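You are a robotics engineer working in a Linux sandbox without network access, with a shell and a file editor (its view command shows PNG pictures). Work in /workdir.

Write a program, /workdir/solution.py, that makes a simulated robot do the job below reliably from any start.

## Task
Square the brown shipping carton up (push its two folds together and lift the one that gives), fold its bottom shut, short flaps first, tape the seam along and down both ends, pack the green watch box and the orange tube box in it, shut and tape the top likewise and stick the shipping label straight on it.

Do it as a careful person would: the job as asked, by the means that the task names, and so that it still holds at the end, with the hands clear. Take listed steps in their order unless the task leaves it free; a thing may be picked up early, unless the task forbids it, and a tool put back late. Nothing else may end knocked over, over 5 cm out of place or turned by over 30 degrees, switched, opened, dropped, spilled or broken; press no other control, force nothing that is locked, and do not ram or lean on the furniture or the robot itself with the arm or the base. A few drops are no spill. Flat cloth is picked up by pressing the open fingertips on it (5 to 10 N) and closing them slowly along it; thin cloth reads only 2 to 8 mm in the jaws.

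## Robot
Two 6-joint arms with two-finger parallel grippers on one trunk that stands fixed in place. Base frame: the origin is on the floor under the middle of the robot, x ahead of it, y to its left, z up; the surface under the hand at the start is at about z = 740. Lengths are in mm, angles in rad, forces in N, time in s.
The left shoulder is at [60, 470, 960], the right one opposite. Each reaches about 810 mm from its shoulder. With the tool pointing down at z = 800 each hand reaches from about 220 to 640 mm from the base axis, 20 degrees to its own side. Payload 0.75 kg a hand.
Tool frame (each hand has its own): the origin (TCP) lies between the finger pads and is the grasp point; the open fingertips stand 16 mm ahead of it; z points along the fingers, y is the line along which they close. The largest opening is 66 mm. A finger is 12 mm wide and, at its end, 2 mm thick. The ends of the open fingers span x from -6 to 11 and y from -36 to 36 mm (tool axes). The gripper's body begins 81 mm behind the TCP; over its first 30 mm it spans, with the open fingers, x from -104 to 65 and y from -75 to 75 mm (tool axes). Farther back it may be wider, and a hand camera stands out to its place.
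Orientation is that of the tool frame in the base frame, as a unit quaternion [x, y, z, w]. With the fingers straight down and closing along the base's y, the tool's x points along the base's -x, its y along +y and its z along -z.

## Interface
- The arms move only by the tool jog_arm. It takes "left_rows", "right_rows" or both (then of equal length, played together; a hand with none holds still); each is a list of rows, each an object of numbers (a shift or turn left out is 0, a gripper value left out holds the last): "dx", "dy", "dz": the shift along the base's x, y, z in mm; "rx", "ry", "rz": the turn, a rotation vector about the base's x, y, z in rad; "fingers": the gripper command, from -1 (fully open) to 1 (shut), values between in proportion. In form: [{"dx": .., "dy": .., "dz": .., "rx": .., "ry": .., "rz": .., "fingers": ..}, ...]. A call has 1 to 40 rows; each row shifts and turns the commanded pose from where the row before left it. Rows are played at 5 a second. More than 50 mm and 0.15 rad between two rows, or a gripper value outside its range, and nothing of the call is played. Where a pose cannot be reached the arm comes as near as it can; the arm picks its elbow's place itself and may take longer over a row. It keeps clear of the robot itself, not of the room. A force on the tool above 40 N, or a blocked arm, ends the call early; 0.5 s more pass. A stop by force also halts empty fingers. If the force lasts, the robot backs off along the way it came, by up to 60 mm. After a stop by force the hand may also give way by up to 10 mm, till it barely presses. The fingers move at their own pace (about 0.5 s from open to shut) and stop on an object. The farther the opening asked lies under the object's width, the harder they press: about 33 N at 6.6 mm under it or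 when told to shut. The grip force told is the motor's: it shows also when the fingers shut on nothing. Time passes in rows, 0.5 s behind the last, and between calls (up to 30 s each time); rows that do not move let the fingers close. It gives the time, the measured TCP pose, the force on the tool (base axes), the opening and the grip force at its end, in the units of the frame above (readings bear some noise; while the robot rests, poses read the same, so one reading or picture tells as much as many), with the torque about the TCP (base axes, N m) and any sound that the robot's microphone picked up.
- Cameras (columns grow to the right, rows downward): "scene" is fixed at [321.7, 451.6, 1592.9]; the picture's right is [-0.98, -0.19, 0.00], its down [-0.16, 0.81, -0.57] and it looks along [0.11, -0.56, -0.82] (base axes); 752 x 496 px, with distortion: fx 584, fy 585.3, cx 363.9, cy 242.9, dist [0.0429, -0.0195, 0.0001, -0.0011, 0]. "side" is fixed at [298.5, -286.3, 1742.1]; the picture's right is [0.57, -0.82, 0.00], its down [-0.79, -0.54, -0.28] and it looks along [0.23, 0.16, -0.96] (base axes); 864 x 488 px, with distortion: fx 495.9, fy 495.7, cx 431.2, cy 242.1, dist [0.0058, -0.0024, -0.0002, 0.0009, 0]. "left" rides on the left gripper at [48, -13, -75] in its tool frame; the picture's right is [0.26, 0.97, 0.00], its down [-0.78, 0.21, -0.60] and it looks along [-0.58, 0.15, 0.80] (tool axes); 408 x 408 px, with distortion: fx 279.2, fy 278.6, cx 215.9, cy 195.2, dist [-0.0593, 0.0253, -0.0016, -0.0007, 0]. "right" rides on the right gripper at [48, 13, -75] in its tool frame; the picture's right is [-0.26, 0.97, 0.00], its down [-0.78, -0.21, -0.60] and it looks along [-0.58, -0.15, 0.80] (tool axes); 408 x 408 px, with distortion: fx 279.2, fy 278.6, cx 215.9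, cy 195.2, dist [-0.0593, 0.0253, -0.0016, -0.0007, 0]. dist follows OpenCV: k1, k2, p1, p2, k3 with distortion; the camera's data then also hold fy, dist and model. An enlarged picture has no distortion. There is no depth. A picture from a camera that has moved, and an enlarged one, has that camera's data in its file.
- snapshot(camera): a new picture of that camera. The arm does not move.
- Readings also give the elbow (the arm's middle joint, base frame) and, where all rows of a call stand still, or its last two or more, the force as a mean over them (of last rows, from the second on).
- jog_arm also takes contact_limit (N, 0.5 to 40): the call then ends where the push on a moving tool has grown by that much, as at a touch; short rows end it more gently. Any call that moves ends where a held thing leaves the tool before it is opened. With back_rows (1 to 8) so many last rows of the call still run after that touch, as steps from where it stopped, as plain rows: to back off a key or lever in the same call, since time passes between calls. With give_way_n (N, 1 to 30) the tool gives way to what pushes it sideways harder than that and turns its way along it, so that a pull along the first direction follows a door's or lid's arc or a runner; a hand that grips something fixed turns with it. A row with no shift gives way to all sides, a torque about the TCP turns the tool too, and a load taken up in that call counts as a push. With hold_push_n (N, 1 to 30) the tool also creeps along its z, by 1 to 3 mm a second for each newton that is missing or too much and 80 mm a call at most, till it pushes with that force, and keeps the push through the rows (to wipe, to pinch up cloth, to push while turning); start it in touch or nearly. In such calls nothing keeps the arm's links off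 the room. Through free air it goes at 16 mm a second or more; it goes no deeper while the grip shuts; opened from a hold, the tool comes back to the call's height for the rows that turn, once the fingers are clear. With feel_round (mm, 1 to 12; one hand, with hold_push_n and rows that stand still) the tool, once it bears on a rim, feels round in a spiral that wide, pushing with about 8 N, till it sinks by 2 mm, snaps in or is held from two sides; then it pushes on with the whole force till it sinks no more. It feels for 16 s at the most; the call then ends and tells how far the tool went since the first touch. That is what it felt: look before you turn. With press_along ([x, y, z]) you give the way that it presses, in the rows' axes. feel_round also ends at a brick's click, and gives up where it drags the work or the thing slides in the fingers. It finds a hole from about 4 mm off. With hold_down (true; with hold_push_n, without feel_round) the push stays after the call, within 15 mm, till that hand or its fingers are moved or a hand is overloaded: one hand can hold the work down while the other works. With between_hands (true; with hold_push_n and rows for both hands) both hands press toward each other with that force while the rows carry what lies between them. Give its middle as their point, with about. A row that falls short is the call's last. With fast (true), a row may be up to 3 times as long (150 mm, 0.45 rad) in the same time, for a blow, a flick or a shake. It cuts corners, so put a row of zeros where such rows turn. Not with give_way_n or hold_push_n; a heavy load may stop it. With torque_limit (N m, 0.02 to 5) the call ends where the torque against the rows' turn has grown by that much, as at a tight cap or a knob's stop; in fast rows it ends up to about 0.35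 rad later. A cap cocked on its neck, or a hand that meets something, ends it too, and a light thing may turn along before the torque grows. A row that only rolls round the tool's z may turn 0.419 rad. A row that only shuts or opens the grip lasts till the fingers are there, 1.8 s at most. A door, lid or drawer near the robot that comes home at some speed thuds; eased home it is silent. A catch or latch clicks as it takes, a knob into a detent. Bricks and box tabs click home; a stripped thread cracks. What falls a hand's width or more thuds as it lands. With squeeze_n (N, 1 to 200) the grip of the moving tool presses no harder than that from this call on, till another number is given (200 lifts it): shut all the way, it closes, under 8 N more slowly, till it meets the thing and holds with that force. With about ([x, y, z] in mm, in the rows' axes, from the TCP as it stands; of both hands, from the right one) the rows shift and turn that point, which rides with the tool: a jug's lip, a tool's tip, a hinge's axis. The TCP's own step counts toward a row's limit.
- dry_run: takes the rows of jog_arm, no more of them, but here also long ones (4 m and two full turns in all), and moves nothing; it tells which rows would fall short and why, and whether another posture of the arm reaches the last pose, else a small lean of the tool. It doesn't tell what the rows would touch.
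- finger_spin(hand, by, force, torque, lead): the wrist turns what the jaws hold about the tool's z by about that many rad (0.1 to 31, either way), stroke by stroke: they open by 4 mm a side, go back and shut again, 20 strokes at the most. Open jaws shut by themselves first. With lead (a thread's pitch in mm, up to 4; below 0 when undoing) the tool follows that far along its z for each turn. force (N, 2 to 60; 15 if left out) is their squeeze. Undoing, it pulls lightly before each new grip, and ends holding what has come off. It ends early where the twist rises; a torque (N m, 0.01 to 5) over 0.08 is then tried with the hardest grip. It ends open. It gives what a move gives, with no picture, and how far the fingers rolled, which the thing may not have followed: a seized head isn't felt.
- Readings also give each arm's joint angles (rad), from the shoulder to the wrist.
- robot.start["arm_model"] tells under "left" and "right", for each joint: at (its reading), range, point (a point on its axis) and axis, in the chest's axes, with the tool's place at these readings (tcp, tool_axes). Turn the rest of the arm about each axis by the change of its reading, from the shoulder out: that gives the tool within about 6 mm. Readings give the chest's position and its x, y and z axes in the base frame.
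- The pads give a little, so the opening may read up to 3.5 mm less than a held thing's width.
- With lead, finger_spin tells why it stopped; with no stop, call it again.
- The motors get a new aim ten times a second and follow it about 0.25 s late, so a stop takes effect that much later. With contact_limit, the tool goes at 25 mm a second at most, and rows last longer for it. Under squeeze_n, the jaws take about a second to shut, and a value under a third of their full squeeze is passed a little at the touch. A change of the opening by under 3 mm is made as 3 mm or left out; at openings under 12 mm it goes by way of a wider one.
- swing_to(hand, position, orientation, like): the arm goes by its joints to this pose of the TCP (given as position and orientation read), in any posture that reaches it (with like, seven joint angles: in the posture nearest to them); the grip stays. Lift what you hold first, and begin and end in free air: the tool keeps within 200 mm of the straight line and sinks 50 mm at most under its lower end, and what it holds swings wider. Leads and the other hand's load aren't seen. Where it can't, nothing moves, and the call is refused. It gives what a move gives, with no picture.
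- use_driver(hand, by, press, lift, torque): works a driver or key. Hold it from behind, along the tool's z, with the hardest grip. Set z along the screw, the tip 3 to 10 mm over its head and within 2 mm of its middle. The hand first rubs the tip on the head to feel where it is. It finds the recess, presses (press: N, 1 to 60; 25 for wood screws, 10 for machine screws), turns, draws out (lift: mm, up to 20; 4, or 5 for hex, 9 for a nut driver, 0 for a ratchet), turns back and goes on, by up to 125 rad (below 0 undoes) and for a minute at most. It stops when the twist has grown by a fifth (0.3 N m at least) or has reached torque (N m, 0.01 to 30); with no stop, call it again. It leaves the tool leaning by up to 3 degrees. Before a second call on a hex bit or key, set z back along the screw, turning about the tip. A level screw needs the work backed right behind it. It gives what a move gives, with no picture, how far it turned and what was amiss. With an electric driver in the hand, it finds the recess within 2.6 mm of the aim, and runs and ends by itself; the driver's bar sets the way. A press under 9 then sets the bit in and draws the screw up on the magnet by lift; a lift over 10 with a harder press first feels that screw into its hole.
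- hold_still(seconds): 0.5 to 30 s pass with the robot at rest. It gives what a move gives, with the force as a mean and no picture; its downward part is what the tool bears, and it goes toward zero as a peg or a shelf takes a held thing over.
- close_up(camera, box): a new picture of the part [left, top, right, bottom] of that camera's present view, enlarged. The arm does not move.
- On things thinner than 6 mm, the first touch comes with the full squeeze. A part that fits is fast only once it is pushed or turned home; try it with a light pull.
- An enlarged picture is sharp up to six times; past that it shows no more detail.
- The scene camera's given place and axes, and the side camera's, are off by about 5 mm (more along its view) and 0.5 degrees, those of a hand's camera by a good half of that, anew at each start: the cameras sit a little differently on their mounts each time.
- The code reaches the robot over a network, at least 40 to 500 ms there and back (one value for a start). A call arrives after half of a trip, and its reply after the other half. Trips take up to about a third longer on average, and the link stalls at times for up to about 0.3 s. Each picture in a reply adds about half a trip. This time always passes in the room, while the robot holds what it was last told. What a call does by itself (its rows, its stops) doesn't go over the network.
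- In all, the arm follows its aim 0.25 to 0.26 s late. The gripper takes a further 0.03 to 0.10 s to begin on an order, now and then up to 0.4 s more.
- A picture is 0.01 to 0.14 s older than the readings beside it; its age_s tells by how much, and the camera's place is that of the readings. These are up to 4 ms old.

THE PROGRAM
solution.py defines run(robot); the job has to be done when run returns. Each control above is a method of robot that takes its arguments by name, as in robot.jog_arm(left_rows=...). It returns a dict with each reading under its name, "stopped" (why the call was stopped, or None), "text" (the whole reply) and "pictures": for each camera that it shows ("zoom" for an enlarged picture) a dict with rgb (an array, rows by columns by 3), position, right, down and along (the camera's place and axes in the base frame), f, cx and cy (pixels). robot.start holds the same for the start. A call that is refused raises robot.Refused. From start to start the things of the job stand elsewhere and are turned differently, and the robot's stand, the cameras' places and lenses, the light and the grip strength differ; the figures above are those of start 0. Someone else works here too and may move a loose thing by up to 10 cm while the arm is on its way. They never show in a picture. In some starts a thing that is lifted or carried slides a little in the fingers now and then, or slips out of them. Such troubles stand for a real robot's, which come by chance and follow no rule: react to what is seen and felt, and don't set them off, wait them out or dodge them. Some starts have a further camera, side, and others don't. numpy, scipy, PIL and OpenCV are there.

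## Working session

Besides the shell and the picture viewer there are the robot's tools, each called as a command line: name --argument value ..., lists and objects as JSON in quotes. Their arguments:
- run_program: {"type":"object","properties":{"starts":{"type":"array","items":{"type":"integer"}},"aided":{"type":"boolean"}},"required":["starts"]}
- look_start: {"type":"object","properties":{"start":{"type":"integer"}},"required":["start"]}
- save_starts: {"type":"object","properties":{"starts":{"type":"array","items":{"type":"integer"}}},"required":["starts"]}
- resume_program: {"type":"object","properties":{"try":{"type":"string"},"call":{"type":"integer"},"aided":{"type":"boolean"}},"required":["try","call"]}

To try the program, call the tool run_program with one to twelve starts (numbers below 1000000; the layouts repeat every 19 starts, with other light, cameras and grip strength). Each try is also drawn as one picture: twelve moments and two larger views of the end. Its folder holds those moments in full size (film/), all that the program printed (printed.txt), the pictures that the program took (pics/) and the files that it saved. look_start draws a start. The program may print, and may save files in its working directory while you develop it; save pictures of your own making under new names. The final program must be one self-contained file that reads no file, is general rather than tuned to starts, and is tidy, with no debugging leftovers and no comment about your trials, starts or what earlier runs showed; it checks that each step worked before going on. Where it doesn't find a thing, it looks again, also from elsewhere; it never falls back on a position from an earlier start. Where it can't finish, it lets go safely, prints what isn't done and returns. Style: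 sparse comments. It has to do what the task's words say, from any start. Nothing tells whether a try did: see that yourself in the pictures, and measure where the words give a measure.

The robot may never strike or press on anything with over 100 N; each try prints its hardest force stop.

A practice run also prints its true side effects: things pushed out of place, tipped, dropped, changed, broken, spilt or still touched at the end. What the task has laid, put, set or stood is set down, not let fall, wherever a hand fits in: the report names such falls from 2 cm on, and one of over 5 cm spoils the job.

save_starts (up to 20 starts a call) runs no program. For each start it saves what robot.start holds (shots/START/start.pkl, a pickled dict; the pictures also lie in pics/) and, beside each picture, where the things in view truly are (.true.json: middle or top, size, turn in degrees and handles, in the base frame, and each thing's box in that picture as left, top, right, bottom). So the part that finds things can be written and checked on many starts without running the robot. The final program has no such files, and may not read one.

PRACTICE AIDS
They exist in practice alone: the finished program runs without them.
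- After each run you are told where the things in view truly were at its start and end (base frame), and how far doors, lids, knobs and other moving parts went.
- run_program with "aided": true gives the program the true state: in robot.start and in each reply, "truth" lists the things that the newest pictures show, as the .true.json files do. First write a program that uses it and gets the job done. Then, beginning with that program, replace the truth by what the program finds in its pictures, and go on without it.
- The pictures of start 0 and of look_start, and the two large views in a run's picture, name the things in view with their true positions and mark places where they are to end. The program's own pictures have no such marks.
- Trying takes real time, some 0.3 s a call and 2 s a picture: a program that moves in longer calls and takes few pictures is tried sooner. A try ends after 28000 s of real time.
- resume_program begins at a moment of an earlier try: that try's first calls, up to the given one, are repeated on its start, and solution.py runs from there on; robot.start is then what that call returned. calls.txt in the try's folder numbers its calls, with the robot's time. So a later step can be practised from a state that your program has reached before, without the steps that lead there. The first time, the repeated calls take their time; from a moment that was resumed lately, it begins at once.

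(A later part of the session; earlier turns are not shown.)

```bash
cd /workdir && cat src/65_shut.py src/70_tape.py
```

```text
ACROSS, ASIDE = (-8, -22), (8, 50)  # where the left fingertip holds the shut flaps, before and after the first tape is on


class Shutting(Squaring):
    on_seam = False

    def crease(self, bend, sides):
        """Bends flaps in or out; sides: arm -> side. The back of a finger bears on the flap's edge, so the push is nearly upright."""
        rig, box = self.rig, self.carton
        sense, slope, beyond, ways = np.sign(bend), 15, 24, {}
        angles = np.r_[np.linspace(0, sense * min(abs(bend), 90 - slope), 7), np.linspace(90, bend, 4) if bend > 90 else []]
        for arm, side in sides.items():
            _, along, out, _ = box.hinge(side)

            def fold(lean, flip, aside):
                way, R0 = [], rot(rad(lean) * pointing(sense * out, slope - 90)) @ chisel(sense * out, WEDGE + slope, flip)
                R1 = rot(rad(0.7 * lean) * out) @ chisel(out, 90, flip)
                ahead = R0 @ vec(0, flip * math.sin(rad(WEDGE)), math.cos(rad(WEDGE))) * beyond
                for a in sense * np.maximum(sense * angles, sense * box.upper[side]):
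                    past = max(0, a - 90 + slope)
                    edge = box.on_flap(side, a, FLAP, aside, CARD * (sense > 0))[0]
                    way.append(with_point(vec(0, -2 * flip, 16), edge + rot(-rad(past) * along) @ ahead, rot(past / 50 * unrot(R1 @ R0.T)) @ R0))
                return [(way[0][0] + 20 * Z, R0)] + way

            sign = -1 if side == NEAR else 1
            options = [(sign * l, f, sign * y) for l in (0, 15, 30, -15) for y in (0, -12, 12, -24) for f in (1, -1)]
            others = np.delete(box.panels(), [side, 4 + side], 0)
            _, ways[arm], q = self.choose(arm, fold, options, self.around(arm, ('carton',), [others]), -4, opening=0)
            arm.tip = TIP
            self.travel(arm, q, SHUT)
        self.carton_still_there()
        rig.settle(*sides)
        rig.move({arm: way[1:2] for arm, way in ways.items()}, step=7)
        for i, a in enumerate(angles):
            rig.move({arm: [way[1 + i]] for arm, way in ways.items()}, loads=dict.fromkeys(sides, -np.interp(abs(a), (22, 50), (22, 4)) * Z), step=5, rest=2 * (i == 0))
            self.note('fold %d' % a)
        rig.move({arm: way[-2:-5:-1] for arm, way in ways.items()}, loads=dict.fromkeys(sides, 0 * Z), step=12)
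        for arm, side in sides.items():
            self.leave(arm, 30 * Z, 70 * Z)
            box.upper[side] = 0.55 * (bend - 11 * sense)
        box.skew *= 0.4
        self.note('creased')

    def nip(self, side):
        """Squeezes a folded short flap against its wall."""
        rig, right, box = self.rig, self.right, self.carton
        hinge, along, out, _ = box.hinge(side)
        right.tip = TIP

        def straddle(lean, flip, aside):
            R = rot(rad(lean) * out) @ frame(-Z, flip * out)
            return [with_point(TIP, hinge + aside * along + x * out + z * Z, R) for x, z in ((-20, 55), (-22, -34), (-3, -34))]

        sign = 1 if side == FAR else -1
        options = [(sign * l, f, sign * y) for l in (18, 26, 10, 0) for y in (0, -12, 12) for f in (1, -1)]
        others = np.delete(box.panels(), [side, 4 + side], 0)
        option, way, q = self.choose(right, straddle, options, self.around(right, ('carton',), [others]), -4, opening=[65, 65, 14])
        self.travel(right, q, OPEN)
        self.carton_still_there()
        rig.settle(right)
        rig.move({right: way[1:2]}, loads={right: -3 * Z}, step=10)
        self.note('astride')
        if right.point[2] > box.p[2] - 20:
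            raise Trouble('a finger landed on the wall')
        for t in (0.33, 0.66, 1):
            rig.move({right: [(way[1][0] + t * (way[2][0] - way[1][0]), None)]}, {right: 1 - (65 - 53 * t) / 33}, step=4, squeeze_n=14, rest=2)
            self.note('nip %.1f' % t)
        rig.move({right: way[1:2]}, {right: OPEN}, {right: 0 * Z}, step=8, squeeze_n=200)
        rig.move({right: way[:1]}, step=15)
        box.upper[side] = 92
        self.note('nipped')

    def fold_long_flaps(self):
        """The hands push the long flaps against each other, so that the carton stays put."""
        rig, left, right, box = self.rig, self.left, self.right, self.carton
        sides, r = {left: LEFT, right: RIGHT}, 54
        start = box.upper[[LEFT, RIGHT]]
        even = max(45, start.max())
        bends = np.linspace(0, even - start.min(), 9)
        angles = np.vstack([np.minimum(start + bends[:, None], even), np.linspace((even, even), (90, 90), 5)[1:]]).T
        ways, loads = {}, {}
        for (arm, side), turning in zip(sides.items(), angles):
            sign = 1 if arm is left else -1

            def push(heading, flip):
                way = [with_point(TIP, box.on_flap(side, a, r, 8 if arm is left else 22, CARD + off)[0],
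                                  chisel(box.heading(-sign * (90 - heading)), np.clip(a + 48, 8, 35 if arm is left else 42), flip))
                       for a, off in [(turning[0], 22)] + [(a, 1) for a in turning]]
                return way + [self.pressing(x, y, up, 35, heading, flip) for x, y in (ACROSS, ASIDE) for up in (0, 20) if arm is left]

            option, ways[arm], q = self.choose(arm, push, [(h, f) for h in ((12, 25, 0) if arm is left else (0, -12, 12)) for f in (1, -1)],
                                               self.around(arm, ('carton', 'arm')), opening=0)
            loads[arm] = [-box.on_flap(side, a, 0)[1] * min(260, 20 + 7 * (a - turning[0])) / r for a in turning]
            arm.tip = TIP
            self.travel(arm, q, SHUT)
            if arm is left:
                self.holding = option
        self.carton_still_there()
        rig.settle(left, right)
        for i in range(len(angles[0])):
            rig.move({arm: [way[1 + i]] for arm, way in ways.items()}, loads={arm: f[i] for arm, f in loads.items()}, step=8)
            self.note('fold %d %d' % tuple(angles[:, i]))
        rig.move({left: [(None, None)], right: [(None, None)]}, loads={left: -6 * Z, right: -10 * Z}, rest=2)
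        box.upper[:] = 90
        self.note('folded')
        if max(left.point[2], right.point[2]) > box.p[2] + 22:
            raise Trouble('the long flaps did not go down')

    def pressing(self, x, y, up, pitch, heading, flip):
        return with_point(TIP, self.carton.at(x, y, CARD + 2 + up), chisel(self.carton.heading(heading - 90), pitch, flip))

    def hold_seam(self):
        """The back of the left finger slides across the seam and holds both flaps."""
        way = [self.pressing(ACROSS[0], y, up, pitch, *self.holding) for y, up, pitch in ((15, 9, 28), (ACROSS[1], 9, 28), (ACROSS[1], 0, 35))]
        self.rig.move({self.left: way}, loads={self.left: [-3 * Z, -3 * Z, -14 * Z]}, step=6, rest=2)
        self.on_seam = True
        self.note('palm')
        if self.left.opening > 0.8:
            raise Trouble('a finger caught in the seam')
        self.leave(self.right, 20 * Z, 60 * Z - 60 * self.carton.R[:, 1])
        self.see_carton(self.right)
        if self.carton.upper.min() < 72:
            raise Trouble('the flaps are not shut')

    def release_seam(self):
        """The finger rolls onto its tip first, since lifted flat it may cling to the card."""
        left, self.on_seam = self.left, False
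        x, y, _ = (left.point - self.carton.p) @ self.carton.R
        pitch = next((a for a in range(58, 35, -3) if left.solve(*self.pressing(x, y, 25, a, *self.holding))[1] > 0.02), 35)
        self.rig.move({left: [self.pressing(x, y, up, pitch, *self.holding) for up in (0, 25)]}, loads={left: [-8 * Z, 0 * Z]}, step=8, turn=0.07)
        self.leave(left, 50 * Z + 40 * Y)

    def fold_short_flap(self, side):
        """Bent far enough, the flap stays lying flat."""
        right = self.right
        if self.carton.upper[side] < 48:
            self.bring_carton(self.place, 20)
            self.crease(125, {right: side})
            self.see_carton(right)
        if 40 < self.carton.upper[side] < 82:
            self.nip(side)
            self.see_carton(right)
        if self.carton.upper[side] < 76:
            raise Trouble('a short flap does not lie flat')

    def splay(self):
        """Both long flaps at once, so that the carton does not tip."""
        if self.carton.upper[[LEFT, RIGHT]].max() > -22:
            self.crease(-80, {self.left: LEFT, self.right: RIGHT})
            self.park(self.left)
            self.see_carton(self.right)
        if self.carton.upper[[LEFT, RIGHT]].max() > -18:
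            raise Trouble('the long flaps do not stay apart')


GUN_GRIP, GUN_HOLD = vec(-47, -18, -8), rot_z(rad(-5)) @ fork(X, 49)  # the handle's end bears sideways on the camera's housing
END, TOP, LEG, LAST = LONG / 2 + CARD + 8, CARD + 8, -52, -97  # the way of the roller's axis round the carton
UPRIGHT, LOW = 72, 24  # the gun's tilt


def gun_pose(roller, G):
    return roller + G @ (GUN_GRIP - ROLLER), G @ GUN_HOLD


def handle_course(cam):
    """The direction of the gun's handle, from its two outlines right before this camera, or None. All in the gun's frame as it was gripped."""
    L = np.log(cv2.GaussianBlur(cam.rgb.astype(np.float32), (0, 0), 1) + 12)
    tones = np.dstack([L[..., 0] - L[..., 2], 2 * L[..., 1] - L[..., 0] - L[..., 2], L.mean(2)])
    gx, gy = (cv2.Sobel(tones, -1, *d, scale=1 / 8) for d in ((1, 0), (0, 1)))
    tensor, red, planes = [(a * b).sum(2) for a, b in ((gx, gx), (gx, gy), (gy, gy))], ramp(tones[..., 1], 0, -0.3), []
    for edge, slopes, side in ((vec(-40, -18, 18), (-35, 60), 1), (vec(-66, -8, -18), (-80, -35), -1)):
        tried = corners(range(-45, 46), np.radians(np.arange(*slopes, 0.7)))
        for _ in range(2):
            c, s = np.cos(tried[:, 1:]), np.sin(tried[:, 1:])
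            out = side * np.stack([s, c], 2)
            P = cam.project(edge) + out * tried[:, :1, None] + np.stack([-c, s], 2) * np.linspace(0, 140, 29)[:, None]
            xx, xy, yy = (sample(image, P) for image in tensor)
            strength = np.sqrt(np.maximum(0, 7 * (xx * s * s + 2 * xy * s * c + yy * c * c) - 6 * (xx + yy)))
            score = (strength / (strength + 0.05) + 0.25 * sample(red, P - 30 * out, 0) - 0.5 * sample(red, P + 6 * out, 0)).mean(1)
            tried = tried[score.argmax()] + corners(np.linspace(-1, 1, 9), np.linspace(-0.012, 0.012, 9))
        if score.max() < 0.6:
            return None
        planes.append(np.cross(*cam.rays(P[score.argmax(), [0, -1]])))
    course = np.cross(*planes)
    return course / course[0]


class Taping(Shutting):
    gun_home, gun_out, sealed, swivel = None, False, False, 0.0

    def rolling(self, x, z, tilt, y=0):
        """The hand's pose with the middle of the roller at this point of the carton."""
        return gun_pose(self.carton.at(x, y, z), self.carton.R @ rot_y(rad(tilt)) @ rot(X * math.pi / 2))

    def gauge(self):
        """The gun swivels in the fingers. This finds how far that has taken the roller to the left."""
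        cam = self.rig.look('right')
        p, R = self.right.place(cam.q)
        G = R @ GUN_HOLD.T
        course = handle_course(cam.at((cam.pos - p) @ G + GUN_GRIP, G.T @ cam.R))
        if course is not None and norm(course[1:]) < 0.22:
            self.swivel = course[2] * (GUN_GRIP - ROLLER)[0]

    def over_gun(self, pose, heights, aside=0):
        """Postures above the gun's handle. The wrist is nearly straight there, so it keeps its bend."""
        right = self.right
        p, R = gun_pose(on_table(pose, ROLLER + vec(0, aside, 29)), rot_z(pose[2]))
        grip = p, rot_z(-aside / 100) @ R
        q, room = max((right.solve(*grip, vec(0, 0.3, 2, 0.5 * s, 0.5 * s, 0)) for s in (-1, 1)), key=lambda t: min(t[1], 0.1))
        if room < 0:
            raise Trouble('the tape gun is out of reach')
        return [right.reaching(q, grip[0] + up * Z) for up in heights]

    def to_gun(self, pose):
        """The way down to the gun's handle, if it is free."""
        with contextlib.suppress(Trouble):
            way = self.over_gun(pose, (130, 105, 80, 60, 45, 34, 24, 15, 7, 0), 4)
            if not self.gun_out or abs(pose[2]) < 0.8 and clearance(self.right, way, self.around(self.right, ('gun', 'table')), 66).min() > 8:
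                return way
        return None

    def slide_gun(self, pose):
        """Takes a gun that lies awkwardly from above and slides it towards its place."""
        rig, right, ts = self.rig, self.right, np.linspace(0, 1, 9)
        right.tip, things = np.zeros(3), self.around(right, ('gun', 'table'))
        paths = [pose + np.outer(ts, (x - pose[0], y - pose[1], wrap(-pose[2]))) + np.outer(np.sin(math.pi * ts), bulge)
                 for x, y in ((520, -440), (460, -440), (520, -520)) for bulge in corners((0, -70, 70), (0, -70), (0, -0.7, 0.7))]
        paths.sort(key=lambda path: -sum(min(15, gaps(placed(SHAPES['gun'], on_table(p, 0 * Z), rot_z(p[2])), things).min()) for p in path))

        def slide(k, x, pitch, flip):
            way = [(on_table(p, vec(x, GUN_GRIP[1], 28)), fork(rot_z(p[2])[:, 0], pitch, flip)) for p in paths[k]]
            return [(way[0][0] + 80 * Z, way[0][1])] + way

        options = [(k, x, pitch, flip) for k in range(0, 12, 2) for x in (-52, -100) for pitch in (85, 105, 65, 125) for flip in (1, -1)]
        option, way, q = self.choose(right, slide, options, things, opening=55, enough=12)
        self.travel(right, q, -0.7)
        rig.settle(right)
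        rig.move({right: way[1:2]}, step=10)
        rig.go(right, grip=SHUT, rest=6, squeeze_n=12)
        rig.go(right, grip=SHUT, rest=3, squeeze_n=200)
        if 17 < right.opening < 27:
            rig.move({right: [(p + 4 * Z, R) for p, R in way[2:]]}, step=15, turn=0.08)
            self.lay('gun', paths[option[0]][-1])
        rig.go(right, grip=-0.7, rest=4)
        self.leave(right, 90 * Z)
        self.find('gun', right, 1, 380)

    def take_gun(self):
        rig, right = self.rig, self.right
        pose = self.find('gun', right, 1, 380)
        if not self.gun_out and (self.gun_home is None or norm((pose - self.gun_home)[:2]) > 30):
            self.gun_home = pose
        if self.to_gun(pose) is None:
            self.slide_gun(pose)
        way = self.to_gun(self.poses['gun'])
        if way is None:
            raise Trouble('the tape gun is out of reach')
        self.travel(right, way[0], OPEN)
        self.still_there('gun', 17, 0.35)
        for part in (way[1:5], way[5:8]):
            rig.play({right: part})
            rig.settle(right)
        rig.play({right: way[8:]})
        rig.go(right, grip=SHUT, rest=6, squeeze_n=12)
        if rig.go(right, grip=SHUT, rest=3, squeeze_n=200):
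            rig.go(right, grip=SHUT, rest=4)
        if not 17 < right.opening < 27:
            raise Trouble('the tape gun was missed')
        right.take(placed(GUN, -GUN_HOLD.T @ GUN_GRIP, GUN_HOLD.T))
        right.weight = 4.0, GUN_HOLD.T @ (vec(10, 0, 0) - GUN_GRIP)
        right.tip = GUN_HOLD.T @ (ROLLER - GUN_GRIP)
        del self.things['gun']
        self.gun_out = True
        rig.play({right: way[::-1]})
        self.note('gun')

    def roll(self, x, z, tilt, push, steer=Y, press=0 * X, y=0, **options):
        """Tells where the roller has got to. The way is trimmed by the hand's lag along the steered axes, and by the gun's play along the pressed one."""
        right, box = self.right, self.carton
        for _ in range(3):
            give, aim = self.give, vec(x, y - self.swivel, z)
            p, R = self.rolling(x, z, tilt, aim[1])
            if self.rig.move({right: [(p + box.R @ (self.trim * steer + give * press), R)]}, loads={right: box.R @ vec(push[0], 0, push[1])}, step=6, turn=0.05, **options):
                raise Trouble('the tape gun was held up')
            at = (right.point - box.p) @ box.R
            self.trim = np.clip(self.trim + 0.7 * (aim - at), -25, 25) * steer
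            self.give = np.clip((at - aim) @ press + 3, 0, 30)
            self.gauge()
            self.note('%d %d %d' % (x, z, tilt))
            if self.give < give + 4 or x == LAST:
                break
        return at

    def begin_tape(self):
        """Up the far wall and round its edge. The tape is heard to come off the roll where it takes, and to snap where it is lost."""
        rig, left, right, box = self.rig, self.left, self.right, self.carton
        roll = functools.partial(self.roll, y=5)  # the left flap stands a little proud, and the roller must get onto it
        self.trim, self.give, self.swivel = np.zeros(3), 0, 0.0
        self.travel(right, right.solve(*self.rolling(END + 28, LEG - 10, 74, 2), vec(0.8, 0.3, 1.5, 1, 1, 1.5))[0])
        rig.settle(right)
        rig.move({left: [(None, None)]}, loads={left: box.R @ vec(4, 0, -23)})
        self.gauge()
        self.note('ready')
        roll(END, LEG, 80, (-4.5, 0), Y + Z, -X, rest=3)
        rig.sounds.clear()
        for z, tilt in ((-36, 78), (-20, 75)):
            roll(END, z, tilt, (-4.5, 0), Y + Z, -X)
        if rig.sounds[-1:] != ['rip']:
            self.leave(right, (20 + self.give) * box.R[:, 0], 35 * box.R[:, 0] + 100 * Z)
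            return False
        rig.sounds.clear()
        wall = roll(END, -5, UPRIGHT, (-4.5, 0), Y + Z, -X)[0] + 2
        self.trim -= 10 * Y  # as the wall's push ends, the arm springs to the left
        roll(wall + 2, 6, UPRIGHT, (-6, 0), Y + Z)
        self.trim -= 3 * Y
        at, up = roll(wall + 1, TOP + 5, UPRIGHT, (-5, 0), Y + Z), 5
        while at[0] > wall - 17 and up < 28:
            at, up = roll(wall - 8, TOP + up, UPRIGHT, (-3, 0), Y + 0.7 * Z), up + 4
        unbroken = 'snap' not in rig.sounds
        rig.sounds.clear()
        roll(wall - 10, TOP, UPRIGHT, (-3, -8))
        self.trim += 5 * Y
        if roll(70, TOP, UPRIGHT, (-2, -7), Y, -Z)[0] < 80 and unbroken and set(rig.sounds) == {'rip'}:
            return True
        self.leave(right, (25 + self.give) * Z + 15 * box.R[:, 0], 100 * Z + 30 * box.R[:, 0])
        return False

    def along_seam(self):
        """The gun stays upright for as long as the arm allows, since that pries least at the fingers."""
        rig, left, box, roll = self.rig, self.left, self.carton, self.roll
        way = [(None, None), (left.goal[0] + 18 * Z, None)] + [self.pressing(*ASIDE, up, 35, *self.holding) for up in (18, 0, 0)]
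        rig.move({left: way}, loads={left: [0 * Z] * 4 + [box.R @ vec(-2, 0, -20)]}, step=8, rest=2)
        self.note('aside')
        rig.sounds.clear()
        turn = next((x for x in np.arange(-END - 16, -30, 4) if norm((box.at(x, 0, 0) - self.right.shoulder)[:2]) > 368), -30)
        for x in np.linspace(70, max(turn, LAST), 6)[1:]:
            roll(x, TOP, UPRIGHT, (-2, -6), Y, -Z)
        if 'snap' not in rig.sounds:
            self.lower_gun(turn)
            for x in np.linspace(turn, LAST, 3) if turn > LAST + 8 else ():
                roll(x, TOP, LOW, (-2, -6), Y, -Z)
        if 'snap' not in rig.sounds and rig.sounds.count('rip') > 3:
            return True
        self.leave(self.right, (25 + self.give) * Z, 80 * Z + 20 * box.R[:, 0])
        return False

    def lower_gun(self, x):
        """Turns the gun from upright to low about the hovering roller. The wrist passes through straight, and near the shoulder."""
        rig, right, z = self.rig, self.right, TOP + 20
        spot = self.carton.at(x, 0, z)
        rig.move({right: [(right.goal[0] + (spot[2] - right.point[2]) * Z, None), self.rolling(x, z, UPRIGHT)]}, loads={right: 0 * Z}, step=8)
        q0 = right.goal_q
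        q1 = right.solve(*self.rolling(x, z, LOW), q0 * (1, 1, 1, 1, -1, 1))[0]

        def bent(angle):
            return right.reaching(q0 + (q1 - q0) * (q0[4] - angle) / (q0[4] - q1[4]), spot, right.tip)

        if (rig.play({right: [bent(a) for a in np.linspace(q0[4], 0.16, 12)]}) or rig.swing(right, bent(-0.16))
                or rig.play({right: [bent(a) for a in np.linspace(-0.16, q1[4], 14)]})):
            raise Trouble('the tape gun was held up')
        rig.settle(right)
        self.trim, self.give = np.zeros(3), 0
        self.gauge()
        self.note('after')

    def down_near_wall(self):
        """Pressed on this wall, the gun swivels to the right in the fingers, so it is aimed to the left."""
        rig, right, box = self.rig, self.right, self.carton
        roll = functools.partial(self.roll, tilt=LOW)
        for z in (TOP + 16, -4):
            roll(-END - 16, z, push=(0, 0), steer=Y + Z, y=6)
        self.give = 0
        roll(-END, -4, push=(7.5, -1), press=X, y=6)
        joined = 'snap' not in rig.sounds
        rig.sounds.clear()
        for z in (-19, -34, LEG + 4):
            roll(-END, z, push=(7.5, -1), press=X, y=4)
        self.note('near leg')
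        laid = rig.sounds[:1] == ['rip']
        self.leave(right, -(25 + self.give) * box.R[:, 0] - 4 * Z, -(30 + self.give) * box.R[:, 0] + 100 * Z)
        self.note('taped')
        return joined and laid

    def put_gun_back(self):
        rig, right = self.rig, self.right
        way = self.over_gun(self.gun_home, (130, 110, 90, 70, 52, 37, 25, 20, 15, 10, 5, 0))
        self.travel(right, way[0])
        rig.play({right: way[1:7]})
        rig.settle(right, within=3)
        right.let_go()
        rig.play({right: way[7:] + way[-1:] * 2}, contact_limit=20)
        self.note('gun down')
        rig.go(right, grip=OPEN, rest=4)
        rig.play({right: [q for q in way[::-1] if right.place(q)[0][2] > right.pose[0][2]]})
        self.lay('gun', self.gun_home)
        self.gun_out = False

    def stow_gun(self):
        if self.gun_out:
            self.take_gun()
            self.put_gun_back()

    def run_tape(self):
        left, right = self.left, self.right
        self.stow_gun()
        self.bring_carton(self.place, 25 if self.carton.p[0] < 415 else 8)  # farther out, the shoulder can hardly lift the gun
        if self.carton.lower[LEFT] < 45 and self.carton.upper[LEFT] < 12:
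            self.crease(55, {right: LEFT})
            self.see_carton(right)
        self.fold_long_flaps()
        self.hold_seam()
        for _ in range(3):
            self.take_gun()
            begun = self.begin_tape()
            self.sealed = begun and self.along_seam() and self.down_near_wall()
            self.taped(self.sealed)
            self.put_gun_back()
            if begun:
                break
        self.release_seam()
        self.park(left)
        self.see_carton(right)

    def tape_shut(self):
        if not self.sealed:
            self.run_tape()
        sealed, self.sealed = self.sealed, False
        if not sealed or self.carton.upper.min() < 80:
            raise Trouble('the tape does not run all along the seam')

    def taped(self, *what):
        pass
```

```bash
cd /workdir && cat src/75_pack.py src/80_label.py
```

```text
INSIDE = 6  # the height of the carton's floor


class Packing(Taping):
    def quarter_roll(self, middle, R0, first):
        """Rolls the carton onto its next face, away from the robot."""
        half = vec(LONG / 2 + CARD, SHORT / 2 + CARD, (HEIGHT + FLAP + CARD) / 2)
        goal, turn = vec(*self.place[:2], 0), wrap(self.place[2] - math.atan2(R0[1, 0], R0[0, 0]))
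        steps = [(0, 0, 32), (0, 0, 1)] + [(t, 18, 1) for t in np.linspace(0, 1, 7)] + [(1, 0, 1), (1, 0, 32)]

        def roll(side):
            way = []
            for t, up, off in steps:
                angle = (t + (not first)) * math.pi / 2
                R = rot_z(t * turn) @ R0 @ rot_y(angle)
                centre = (middle + t * (goal - middle)) * (1, 1, 0) + (TABLE + abs(R[2]) @ half + up) * Z
                a = rad(8) * math.cos(angle)
                hand = frame(R @ vec(0, -side * math.cos(a), -math.sin(a)), R[:, 0] * (side if first else -side))
                way.append(with_point(TIP, centre + R @ vec(-35, side * (half[1] + off), 45 if first else -24), hand))
            return way

        self.clasp(roll, R0[:, 1])
        self.things['bulk'] = block(goal + (TABLE + 108) * Z, rot_z(self.place[2]), (186, 157, 217))

    def turn_over(self):
        x, y, yaw = self.place
        self.stow_gun()
        if self.carton and self.carton.lower[LEFT] < 45:
            self.quarter_roll(self.carton.p, self.carton.R, True)
            self.carton = None
        if not self.carton:
            self.quarter_roll(vec(x, y, 0), rot_z(yaw), False)
            del self.things['bulk']
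            self.carton = Carton(vec(x, y, TABLE + HEIGHT + 2), rot_z(yaw), 0, (0, 0, 0, 0), (90, 90, 90, 90))
            self.note('turned')
        self.park(self.left)
        self.see_carton(self.right)

    def grips(self, name, tilts):
        """Ways to hold a box by its long sides, as poses in its own frame, the better ones first."""
        for along, cost in ((-12, 0), (0, 0), (12, 2), (-20, 4)):
            for tilt in tilts:
                yield with_point(TIP, vec(along, 0, GOODS[name][2] / 2 - 15), fork(-X, 90 - tilt)), cost

    def plan_packing(self, name, floor, spots):
        """The arm and its grip, and where the carton is to stand while it takes the box."""
        self.places, best = self.free_places(), (-99, None)
        cartons = [self.carton] + [self.carton.moved(place) for place in self.places]
        for arm in (self.left, self.right):
            for grip, cost in self.grips(name, (18, 24, 12, 6)):
                if best[0] > 7 - cost:
                    break
                takes = [min(10, self.taking(arm, name, grip, carton)[0]) for carton in cartons]
                if max(takes) < -2:
                    continue
                for j, under in enumerate(cartons):
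                    put = self.putting(arm, name, grip, under, floor, spots(arm))[0]
                    for i, take in enumerate(takes):
                        worth = min(take, put) - cost - 3 * (i > 0) - 3 * (i != j) - 0.1 * (i + j)
                        if min(take, put) >= -2 and worth > best[0] and (i == j or (arm is self.left and j > 0)):
                            best = worth, (arm, grip, cartons[i].pose)
        self.planned((name, round(best[0], 1), best[1] and (best[1][0].name, best[1][1][0], best[1][1][1][:, 2], best[1][2])))
        return best[1]

    def gape(self, name):
        """The opening with which the fingers go down over a box, which may lie tipped."""
        _, width, height = GOODS[name]
        roll = abs(self.rests[name][1])
        return min(66, width * math.cos(roll) + height * math.sin(roll) + 14)

    def taking(self, arm, name, grip, carton):
        pose, things = self.poses[name], self.around(arm, (name, 'arm', 'carton'), [carton.panels()])
        centre = on_table(pose, (self.rests[name][0] + GOODS[name][2] / 2) * Z)
        ways = [[(centre + B @ grip[0] + up * Z, B @ grip[1]) for up in (75, 40, 15, 0)] for B in (rot_z(pose[2]), rot_z(pose[2] + math.pi))]
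        return max(((*self.rate(arm, way, things, self.gape(name)), way) for way in ways), key=lambda t: t[0])

    def putting(self, arm, name, grip, carton, floor, spots):
        size, held, tried = GOODS[name], arm.held, []
        arm.held = placed(block(np.zeros(3), np.eye(3), size), -grip[1].T @ grip[0], grip[1].T)
        for x, y, yaw in spots:
            centre, B = carton.at(x, y, 0) * (1, 1, 0) + (floor + size[2] / 2) * Z, carton.R @ rot_z(rad(yaw))
            way = [(centre + B @ grip[0] + carton.R @ vec(0, back * arm.side, up), B @ grip[1]) for back, up in ((35, 945 - floor), (12, 870 - floor), (0, 45), (0, 0))]
            tried.append((*self.rate(arm, way, carton.panels()[:8], size[1] + 6, enough=10), way, arm.held))
        arm.held = held
        return max(tried, key=lambda t: t[0])

    def holds(self, arm, name):
        return abs(arm.opening - GOODS[name][1]) < 5.5

    def check_grip(self, arm, name):
        if not self.holds(arm, name):
            raise Trouble('the %s box is not in the hand' % name)

    def grasp(self, arm, name, grip):
        rig = self.rig
        arm.tip = np.zeros(3)
        self.park(self.other(arm))
        _, q, way = self.taking(arm, name, grip, self.carton)
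        self.travel(arm, q, 1 - self.gape(name) / 33)
        self.still_there(name)
        rig.go(arm, *way[1], step=12)
        rig.settle(arm)
        for pose in way[2:]:
            if rig.go(arm, *pose, step=8, rest=2) or arm.lag[2] < -8:
                raise Trouble('a finger has landed on the %s box' % name)
            rig.settle(arm)
        rig.go(arm, grip=SHUT, rest=7, squeeze_n=10)
        self.note('gripped')
        self.check_grip(arm, name)
        self.hold(arm, self.things.pop(name))
        self.carried = arm, name, way
        return way

    def set_down(self, arm, name, way):
        """Lowers the held box to the last of these poses, and comes back without it."""
        rig = self.rig
        rig.move({arm: way[:-1]}, step=15)
        rig.settle(arm)
        rig.move({arm: [(way[-1][0] + 12 * Z, way[-1][1])]}, step=10)
        self.note('low')
        rig.move({arm: [(way[-1][0] - 4 * Z, None)]}, step=3, rest=2)
        self.note('set')
        arm.let_go()
        self.carried = None
        rig.go(arm, grip=1 - (GOODS[name][1] + 8) / 33, rest=3, squeeze_n=200)
        rig.move({arm: way[-2::-1]}, step=15)
        self.note('packed')

    def set_back(self):
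        arm, name, way = self.carried
        self.travel(arm, arm.solve(*way[0])[0])
        self.set_down(arm, name, way)
        self.lay(name, self.poses[name])

    def pull_clear(self, name, more=solids()):
        """Sets a box that is hemmed in down where there is more room round it."""
        tried = [(min(8, self.taking(arm, name, grip, self.carton.moved(place))[0]) - cost - 3 * (i > 0), arm, grip, place)
                 for i, place in enumerate([self.carton.pose] + self.places) for arm in (self.left, self.right) for grip, cost in self.grips(name, (32, 18, 0))]
        room, arm, grip, place = max(tried, key=lambda t: t[0])
        if room < -6:
            raise Trouble('no hand can take the %s box' % name)
        self.bring_carton(place)
        board, raised = self.things['board'], self.rests[name][0] > 0
        others = np.concatenate([self.around(arm, (name, 'table', 'arm') + ('board',) * raised), more])
        _, q, way = self.taking(arm, name, grip, self.carton)

        def worth(d):
            middle = on_table(self.poses[name], 5 * Z) + d
            if norm(d) < 20 or middle[0] < self.edge + 50 or arm.trace([(p + d, R) for p, R in way], q)[0] < 0.03:
                return -99
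            if raised and gaps(block(middle, np.eye(3), (4, 4, 4)), board)[0] > 0:
                return -99
            return gaps(placed(self.things[name], d, np.eye(3)), others)[0] - 0.15 * norm(d)

        d = max(grid((-90, 90), (-90, 90), 0, 15), key=worth)
        self.planned(('pull', name, round(room), d))
        self.grasp(arm, name, grip)
        self.set_down(arm, name, [(way[-1][0] + shift, way[-1][1]) for shift in (14 * Z, d + 14 * Z, d)])
        self.leave(arm, 60 * Z)
        self.lay(name, self.poses[name] + d)

    def see_inside(self, name):
        """The box's place in the carton's frame, or None if it is not in there."""
        self.see_carton(self.right)
        box = self.carton
        for attempt in range(2):
            points = box.p + grid((-70, 70), (-40, 40), -50, 35) @ box.R.T
            self.watch(self.right, points, 300, attempt > 0, steep=True)
            views, fits = self.views(points), []
            for floor in {INSIDE, INSIDE + GOODS['green'][2] * (name == 'orange')}:
                model = box_model(name, floor)
                shown = [view.without(above(box.panels()[:8], TABLE + floor + GOODS[name][2])) for view in views]
                pose, clear, _ = model.fit(shown, model.search(shown, box.p - (85, 55, 0), box.p + (85, 55, 0), 9, np.radians(range(0, 360, 15))))
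                like = model.resemblance(shown, pose)
                self.matched(name, shown, pose, clear, _, like)
                fits += [(like * clear, pose)] * int(like > 0.15 and clear > 0.36)
            if fits:
                return (on_table(max(fits, key=lambda fit: fit[0])[1], 0 * Z) - box.p) @ box.R
        return None

    def pick(self, name, floor, spots):
        for _ in range(3):
            self.park(self.right)
            self.find(name, self.left, 1, 280)
            self.park(self.left)
            plan = self.plan_packing(name, floor, spots)
            if plan:
                break
            self.pull_clear(name)
        else:
            raise Trouble('no hand can put the %s box into the carton' % name)
        arm, self.grip, place = plan
        self.bring_carton(place)
        way = self.grasp(arm, name, self.grip)
        self.tried.add(name)
        self.rig.move({arm: way[:1]}, step=15, rest=3)
        self.note('lifted')

    def pack(self, name, floor, spots):
        if not self.carried:
            spot = self.see_inside(name) if name in self.tried else None
            if spot is not None:
                return spot
            self.pick(name, floor, spots)
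        arm = self.carried[0]
        self.check_grip(arm, name)
        for within in (8, 3) if arm is self.left else ():
            places = [self.carton.pose] + self.places
            rooms = [self.putting(arm, name, self.grip, self.carton.moved(place), floor, spots(arm))[0] - 5 * (i > 0) - 0.1 * i for i, place in enumerate(places)]
            if np.argmax(rooms):
                self.travel(arm, arm.solve(vec(340, 260, 980), arm.goal[1])[0])
                self.bring_carton(places[np.argmax(rooms)], within)
        room, q, way, arm.held = self.putting(arm, name, self.grip, self.carton, floor, spots(arm))
        if room < -4:
            self.set_back()
            raise Trouble('the %s box does not go in' % name)
        self.park(self.other(arm))
        self.travel(arm, q)
        self.check_grip(arm, name)
        self.carton_still_there()
        self.rig.settle(arm)
        self.set_down(arm, name, way)
        self.park(self.left)
        spot = self.see_inside(name)
        if spot is None:
            raise Trouble('the %s box is not in the carton' % name)
        return spot

    def free_places(self):
        """Places for the carton, from as near to the left arm as the things allow towards the right."""
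        things, places = np.concatenate([s for name, s in self.things.items() if name != 'table']), []
        for x in (max(self.edge + 115, 370), max(self.edge + 80, 305)):
            ys = [y for y in range(-50, -330, -5) if gaps(block(vec(x, y, TABLE + 50), np.eye(3), (217, 157, 90)), things)[0] > 12]
            places += [(x, y, 0.0) for y in (ys[:1] if places else ys[::9][:4])]
        return places

    def packed(self, name):
        self.things.pop(name, None)
        self.poses.pop(name, None)

    def pack_green(self):
        """The boxes go one on the other in the middle, where the short flaps pass them."""
        self.stack = self.pack('green', TABLE + INSIDE, lambda arm: [(x, y * arm.side, yaw * arm.side) for yaw in (90, 105) for y in (-17, -8) for x in (0, -6)])
        self.packed('green')

    def pack_orange(self):
        x, y, _ = self.stack
        self.pack('orange', TABLE + INSIDE + GOODS['green'][2], lambda arm: [(x, np.clip(y, -8, 8), 90 * arm.side)])
        self.packed('orange')
        self.choose_place()


LABEL_HELD, LABEL_ASIDE = 12.0, 38.0


def label_pose(P, d, pitch, turn, flip):
    """The pads lie square to the label; the hand may come in from a side."""
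    return with_point(TIP, P, chisel(d, pitch, flip) @ rot_y(flip * rad(turn)))


class Labelling(Packing):
    label_grip = None

    def lowering(self, turn, flip):
        """The label's far end touches first, and the rest follows."""
        d, far = self.carton.R[:, 0], self.carton.at(LABEL[0] / 2, LABEL_ASIDE, CARD)
        steps = ((45, 54, 40), (45, 54, 0), (42, 45, 0), (38, 30, 0), (36, 15, 0), (36, 7, 0))
        return [label_pose(far - (LABEL[0] - LABEL_HELD) * pointing(d, slope) + up * Z, d, pitch, turn, flip) for pitch, slope, up in steps]

    def take_label(self):
        rig, left = self.rig, self.left
        pose = self.find('label', left, 1, 300)
        pinch, d = on_table(pose, vec(LABEL_HELD - LABEL[0] / 2, 0, FEEDER[2])), rot_z(pose[2])[:, 0]

        def peel(tilt, turn, flip):
            p, R = label_pose(pinch, d, tilt, turn, flip)
            before = p - 32 * unit(R[:, 2] * (1, 1, 0))
            way = [label_pose(pinch + s * (0.2 * d + 0.7 * Z), d, pitch, turn, flip) for s, pitch in ((25, 35), (130, 45), (170, 45))]
            return [(before + 45 * Z, R), (before, R), (p, R)] + way

        grips = [(turn, flip) for turn in (0, -15, -8, -22, -30, 8, -38) for flip in (1, -1) if left.posture(self.lowering(turn, flip))[1] > 0.02]
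        option, way, q = self.choose(left, peel, [(tilt, *grip) for tilt in (15, 24) for grip in grips],
                                     self.around(left, ('label',), [self.things['label'][:1]]), opening=[24] * 3 + [0] * 3, enough=10)
        left.tip = TIP
        self.travel(left, q, 1 - 24 / 33)
        self.still_there('label')
        for pose in way[1:3]:
            rig.move({left: [pose]}, step=12)
            rig.settle(left)
        self.note('at label')
        rig.go(left, grip=SHUT, rest=4)
        self.note('pinched')
        rig.move({left: way[3:]}, step=8, turn=0.06)
        self.note('peeled')
        self.hold(left, block(left.point + 55 * pointing(d, 54), chisel(d, 54), (LABEL[1], 12, LABEL[0] - 14)))
        self.label_grip = option[1:]
        self.tried.add('label')

    def lay_label(self):
        rig, left, right = self.rig, self.left, self.right
        self.see_carton(right, False)
        box, way = self.carton, self.lowering(*self.label_grip)
        self.travel(left, min(left.postures(way), key=lambda t: abs(t[0] - left.goal_q).sum() + 20 * (t[1] < 0))[0])
        rig.settle(left)
        self.note('laying')
        for pose in way[1:]:
            rig.move({left: [pose]}, step=6)
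            rig.settle(left, tries=1)
        left.let_go()
        self.label_grip = None
        self.note('laying')

        def press(heading, flip, x=35, over=40):
            return [with_point(TIP, box.at(x, LABEL_ASIDE, CARD + up), fork(box.heading(heading), 75, flip)) for up in (over, 0)]

        right.tip = TIP
        option, pressing, q = self.choose(right, press, [(h, f) for h in (90, 120, 150) for f in (1, -1)], self.around(right, ('carton',)), opening=0)
        self.travel(right, q, SHUT)
        rig.move({right: pressing[1:]}, loads={right: -10 * Z}, step=8, rest=3)
        rig.go(left, grip=0.6, rest=3)
        rig.shift(left, -30 * box.R[:, 0] + 2 * Z, step=5)
        self.note('laying')
        self.leave(left, 60 * Z - 30 * box.R[:, 0])
        self.park(left)
        for x in (0, -38):
            rig.move({right: [(right.goal[0] + 12 * Z, None)]}, loads={right: 0 * Z})
            rig.move({right: press(*option, x, 12)}, loads={right: [0 * Z, -10 * Z]}, step=8, rest=3)
        self.leave(right, 60 * Z)
        self.note('laying')

    def label_askew(self):
        """The label's angle to the seam in degrees, or None if it is not on the carton."""
        box = self.carton
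        model = label_model(box.p[2] + CARD - TABLE)
        for attempt in range(2):
            self.watch(self.right, self.carton_points(), 350, attempt > 0)
            views = self.views(self.carton_points())
            pose, clear, shown = model.fit(views, model.search(views, box.p - 70, box.p + 70, 10, box.yaw + np.radians(range(-40, 41, 8))), 15)
            like = model.resemblance(views, pose)
            self.matched('label', views, pose, clear, shown, like)
            if clear > 0.3 and like > 0.2:
                return math.degrees(wrap(pose[2] - box.yaw))
        return None

    def label(self):
        if not self.label_grip and ('label' not in self.tried or self.label_askew() is None):
            self.park(self.right)
            self.take_label()
        if self.label_grip:
            self.lay_label()
        askew = self.label_askew()
        self.planned(('askew', askew))
        if askew is None or abs(askew) > 8:
            raise Trouble('the label does not lie straight on the carton')
```

```bash
cd /workdir && grep -n "def matched" -A22 dev/xjob.py; ls runs | tail -30; grep -h -E "(green|orange)" runs/095*/printed.txt | cut -c1-170 | head -120
```

```text
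78:    def matched(self, name, views, pose, clear, shown, like):
79-        t = true_pose(name); sym = 180 if name in GOODS else 360
80-        print('  match %-7s' % name, np.round(pose[:2]).astype(int), '%4.0f' % np.degrees(pose[2]), 'views %d clear %.2f shown %.1f like %.2f' % (len(views), clear, shown, like),
81-              '' if t is None else 'err %s %.0f' % (np.round(pose[:2] - t[:2]).astype(int), (np.degrees(pose[2] - t[2]) + sym / 2) % sym - sym / 2))
82-        self.dump(name, views, pose=pose)
83-
84-    def adjust(self, pose, sights):
85-        pose, mis = super().adjust(pose, sights)
86-        print('  calib', [n[0] for n, _, _ in sights], np.round(mis, 1).tolist())
87-        if 'carton left wall' in TR or 'carton' in TR:
88-            GAUGE[:] = np.zeros(3), 0.0
89-            TR.update({n: gauged(t) for n, t in RAW.items()}); t = true_flat()
90-            GAUGE[1] = wrap(pose[2] - t[2]); GAUGE[0] = np.r_[pose[:2] - rot_z(GAUGE[1])[:2, :2] @ t[:2], 0]
91-            TR.update({n: gauged(t) for n, t in RAW.items()})
92-            print('  gauge', pose[:2] - t[:2], np.degrees(GAUGE[1]).round(2))
93-        return pose, mis
94-
95-    def see_raised_flap(self):
96-        if SIM:
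97-            self.n_flap = getattr(self, 'n_flap', -44) + 44; return min(self.n_flap, int(ARGS[0]) if ARGS else 44)
98-        a = super().see_raised_flap(); pose = self.poses['flat']
99-        print('  flap', a, 'true', -TR.get('carton back bottom flap', {}).get('now', 0))
100-        self.dump('flap', self.seen, pose=pose)
086_start90
086_start91
086_start92
086_start93
086_start94
086_start99
088_start88
089_start88
090_start99
091_start100
091_start101
091_start102
091_start103
091_start104
091_start109
091_start95
091_start96
091_start97
091_start98
092_start95
093_start95
094_start100
095_start102
095_start103
095_start104
095_start105
095_start106
095_start95
095_start96
095_start98
```

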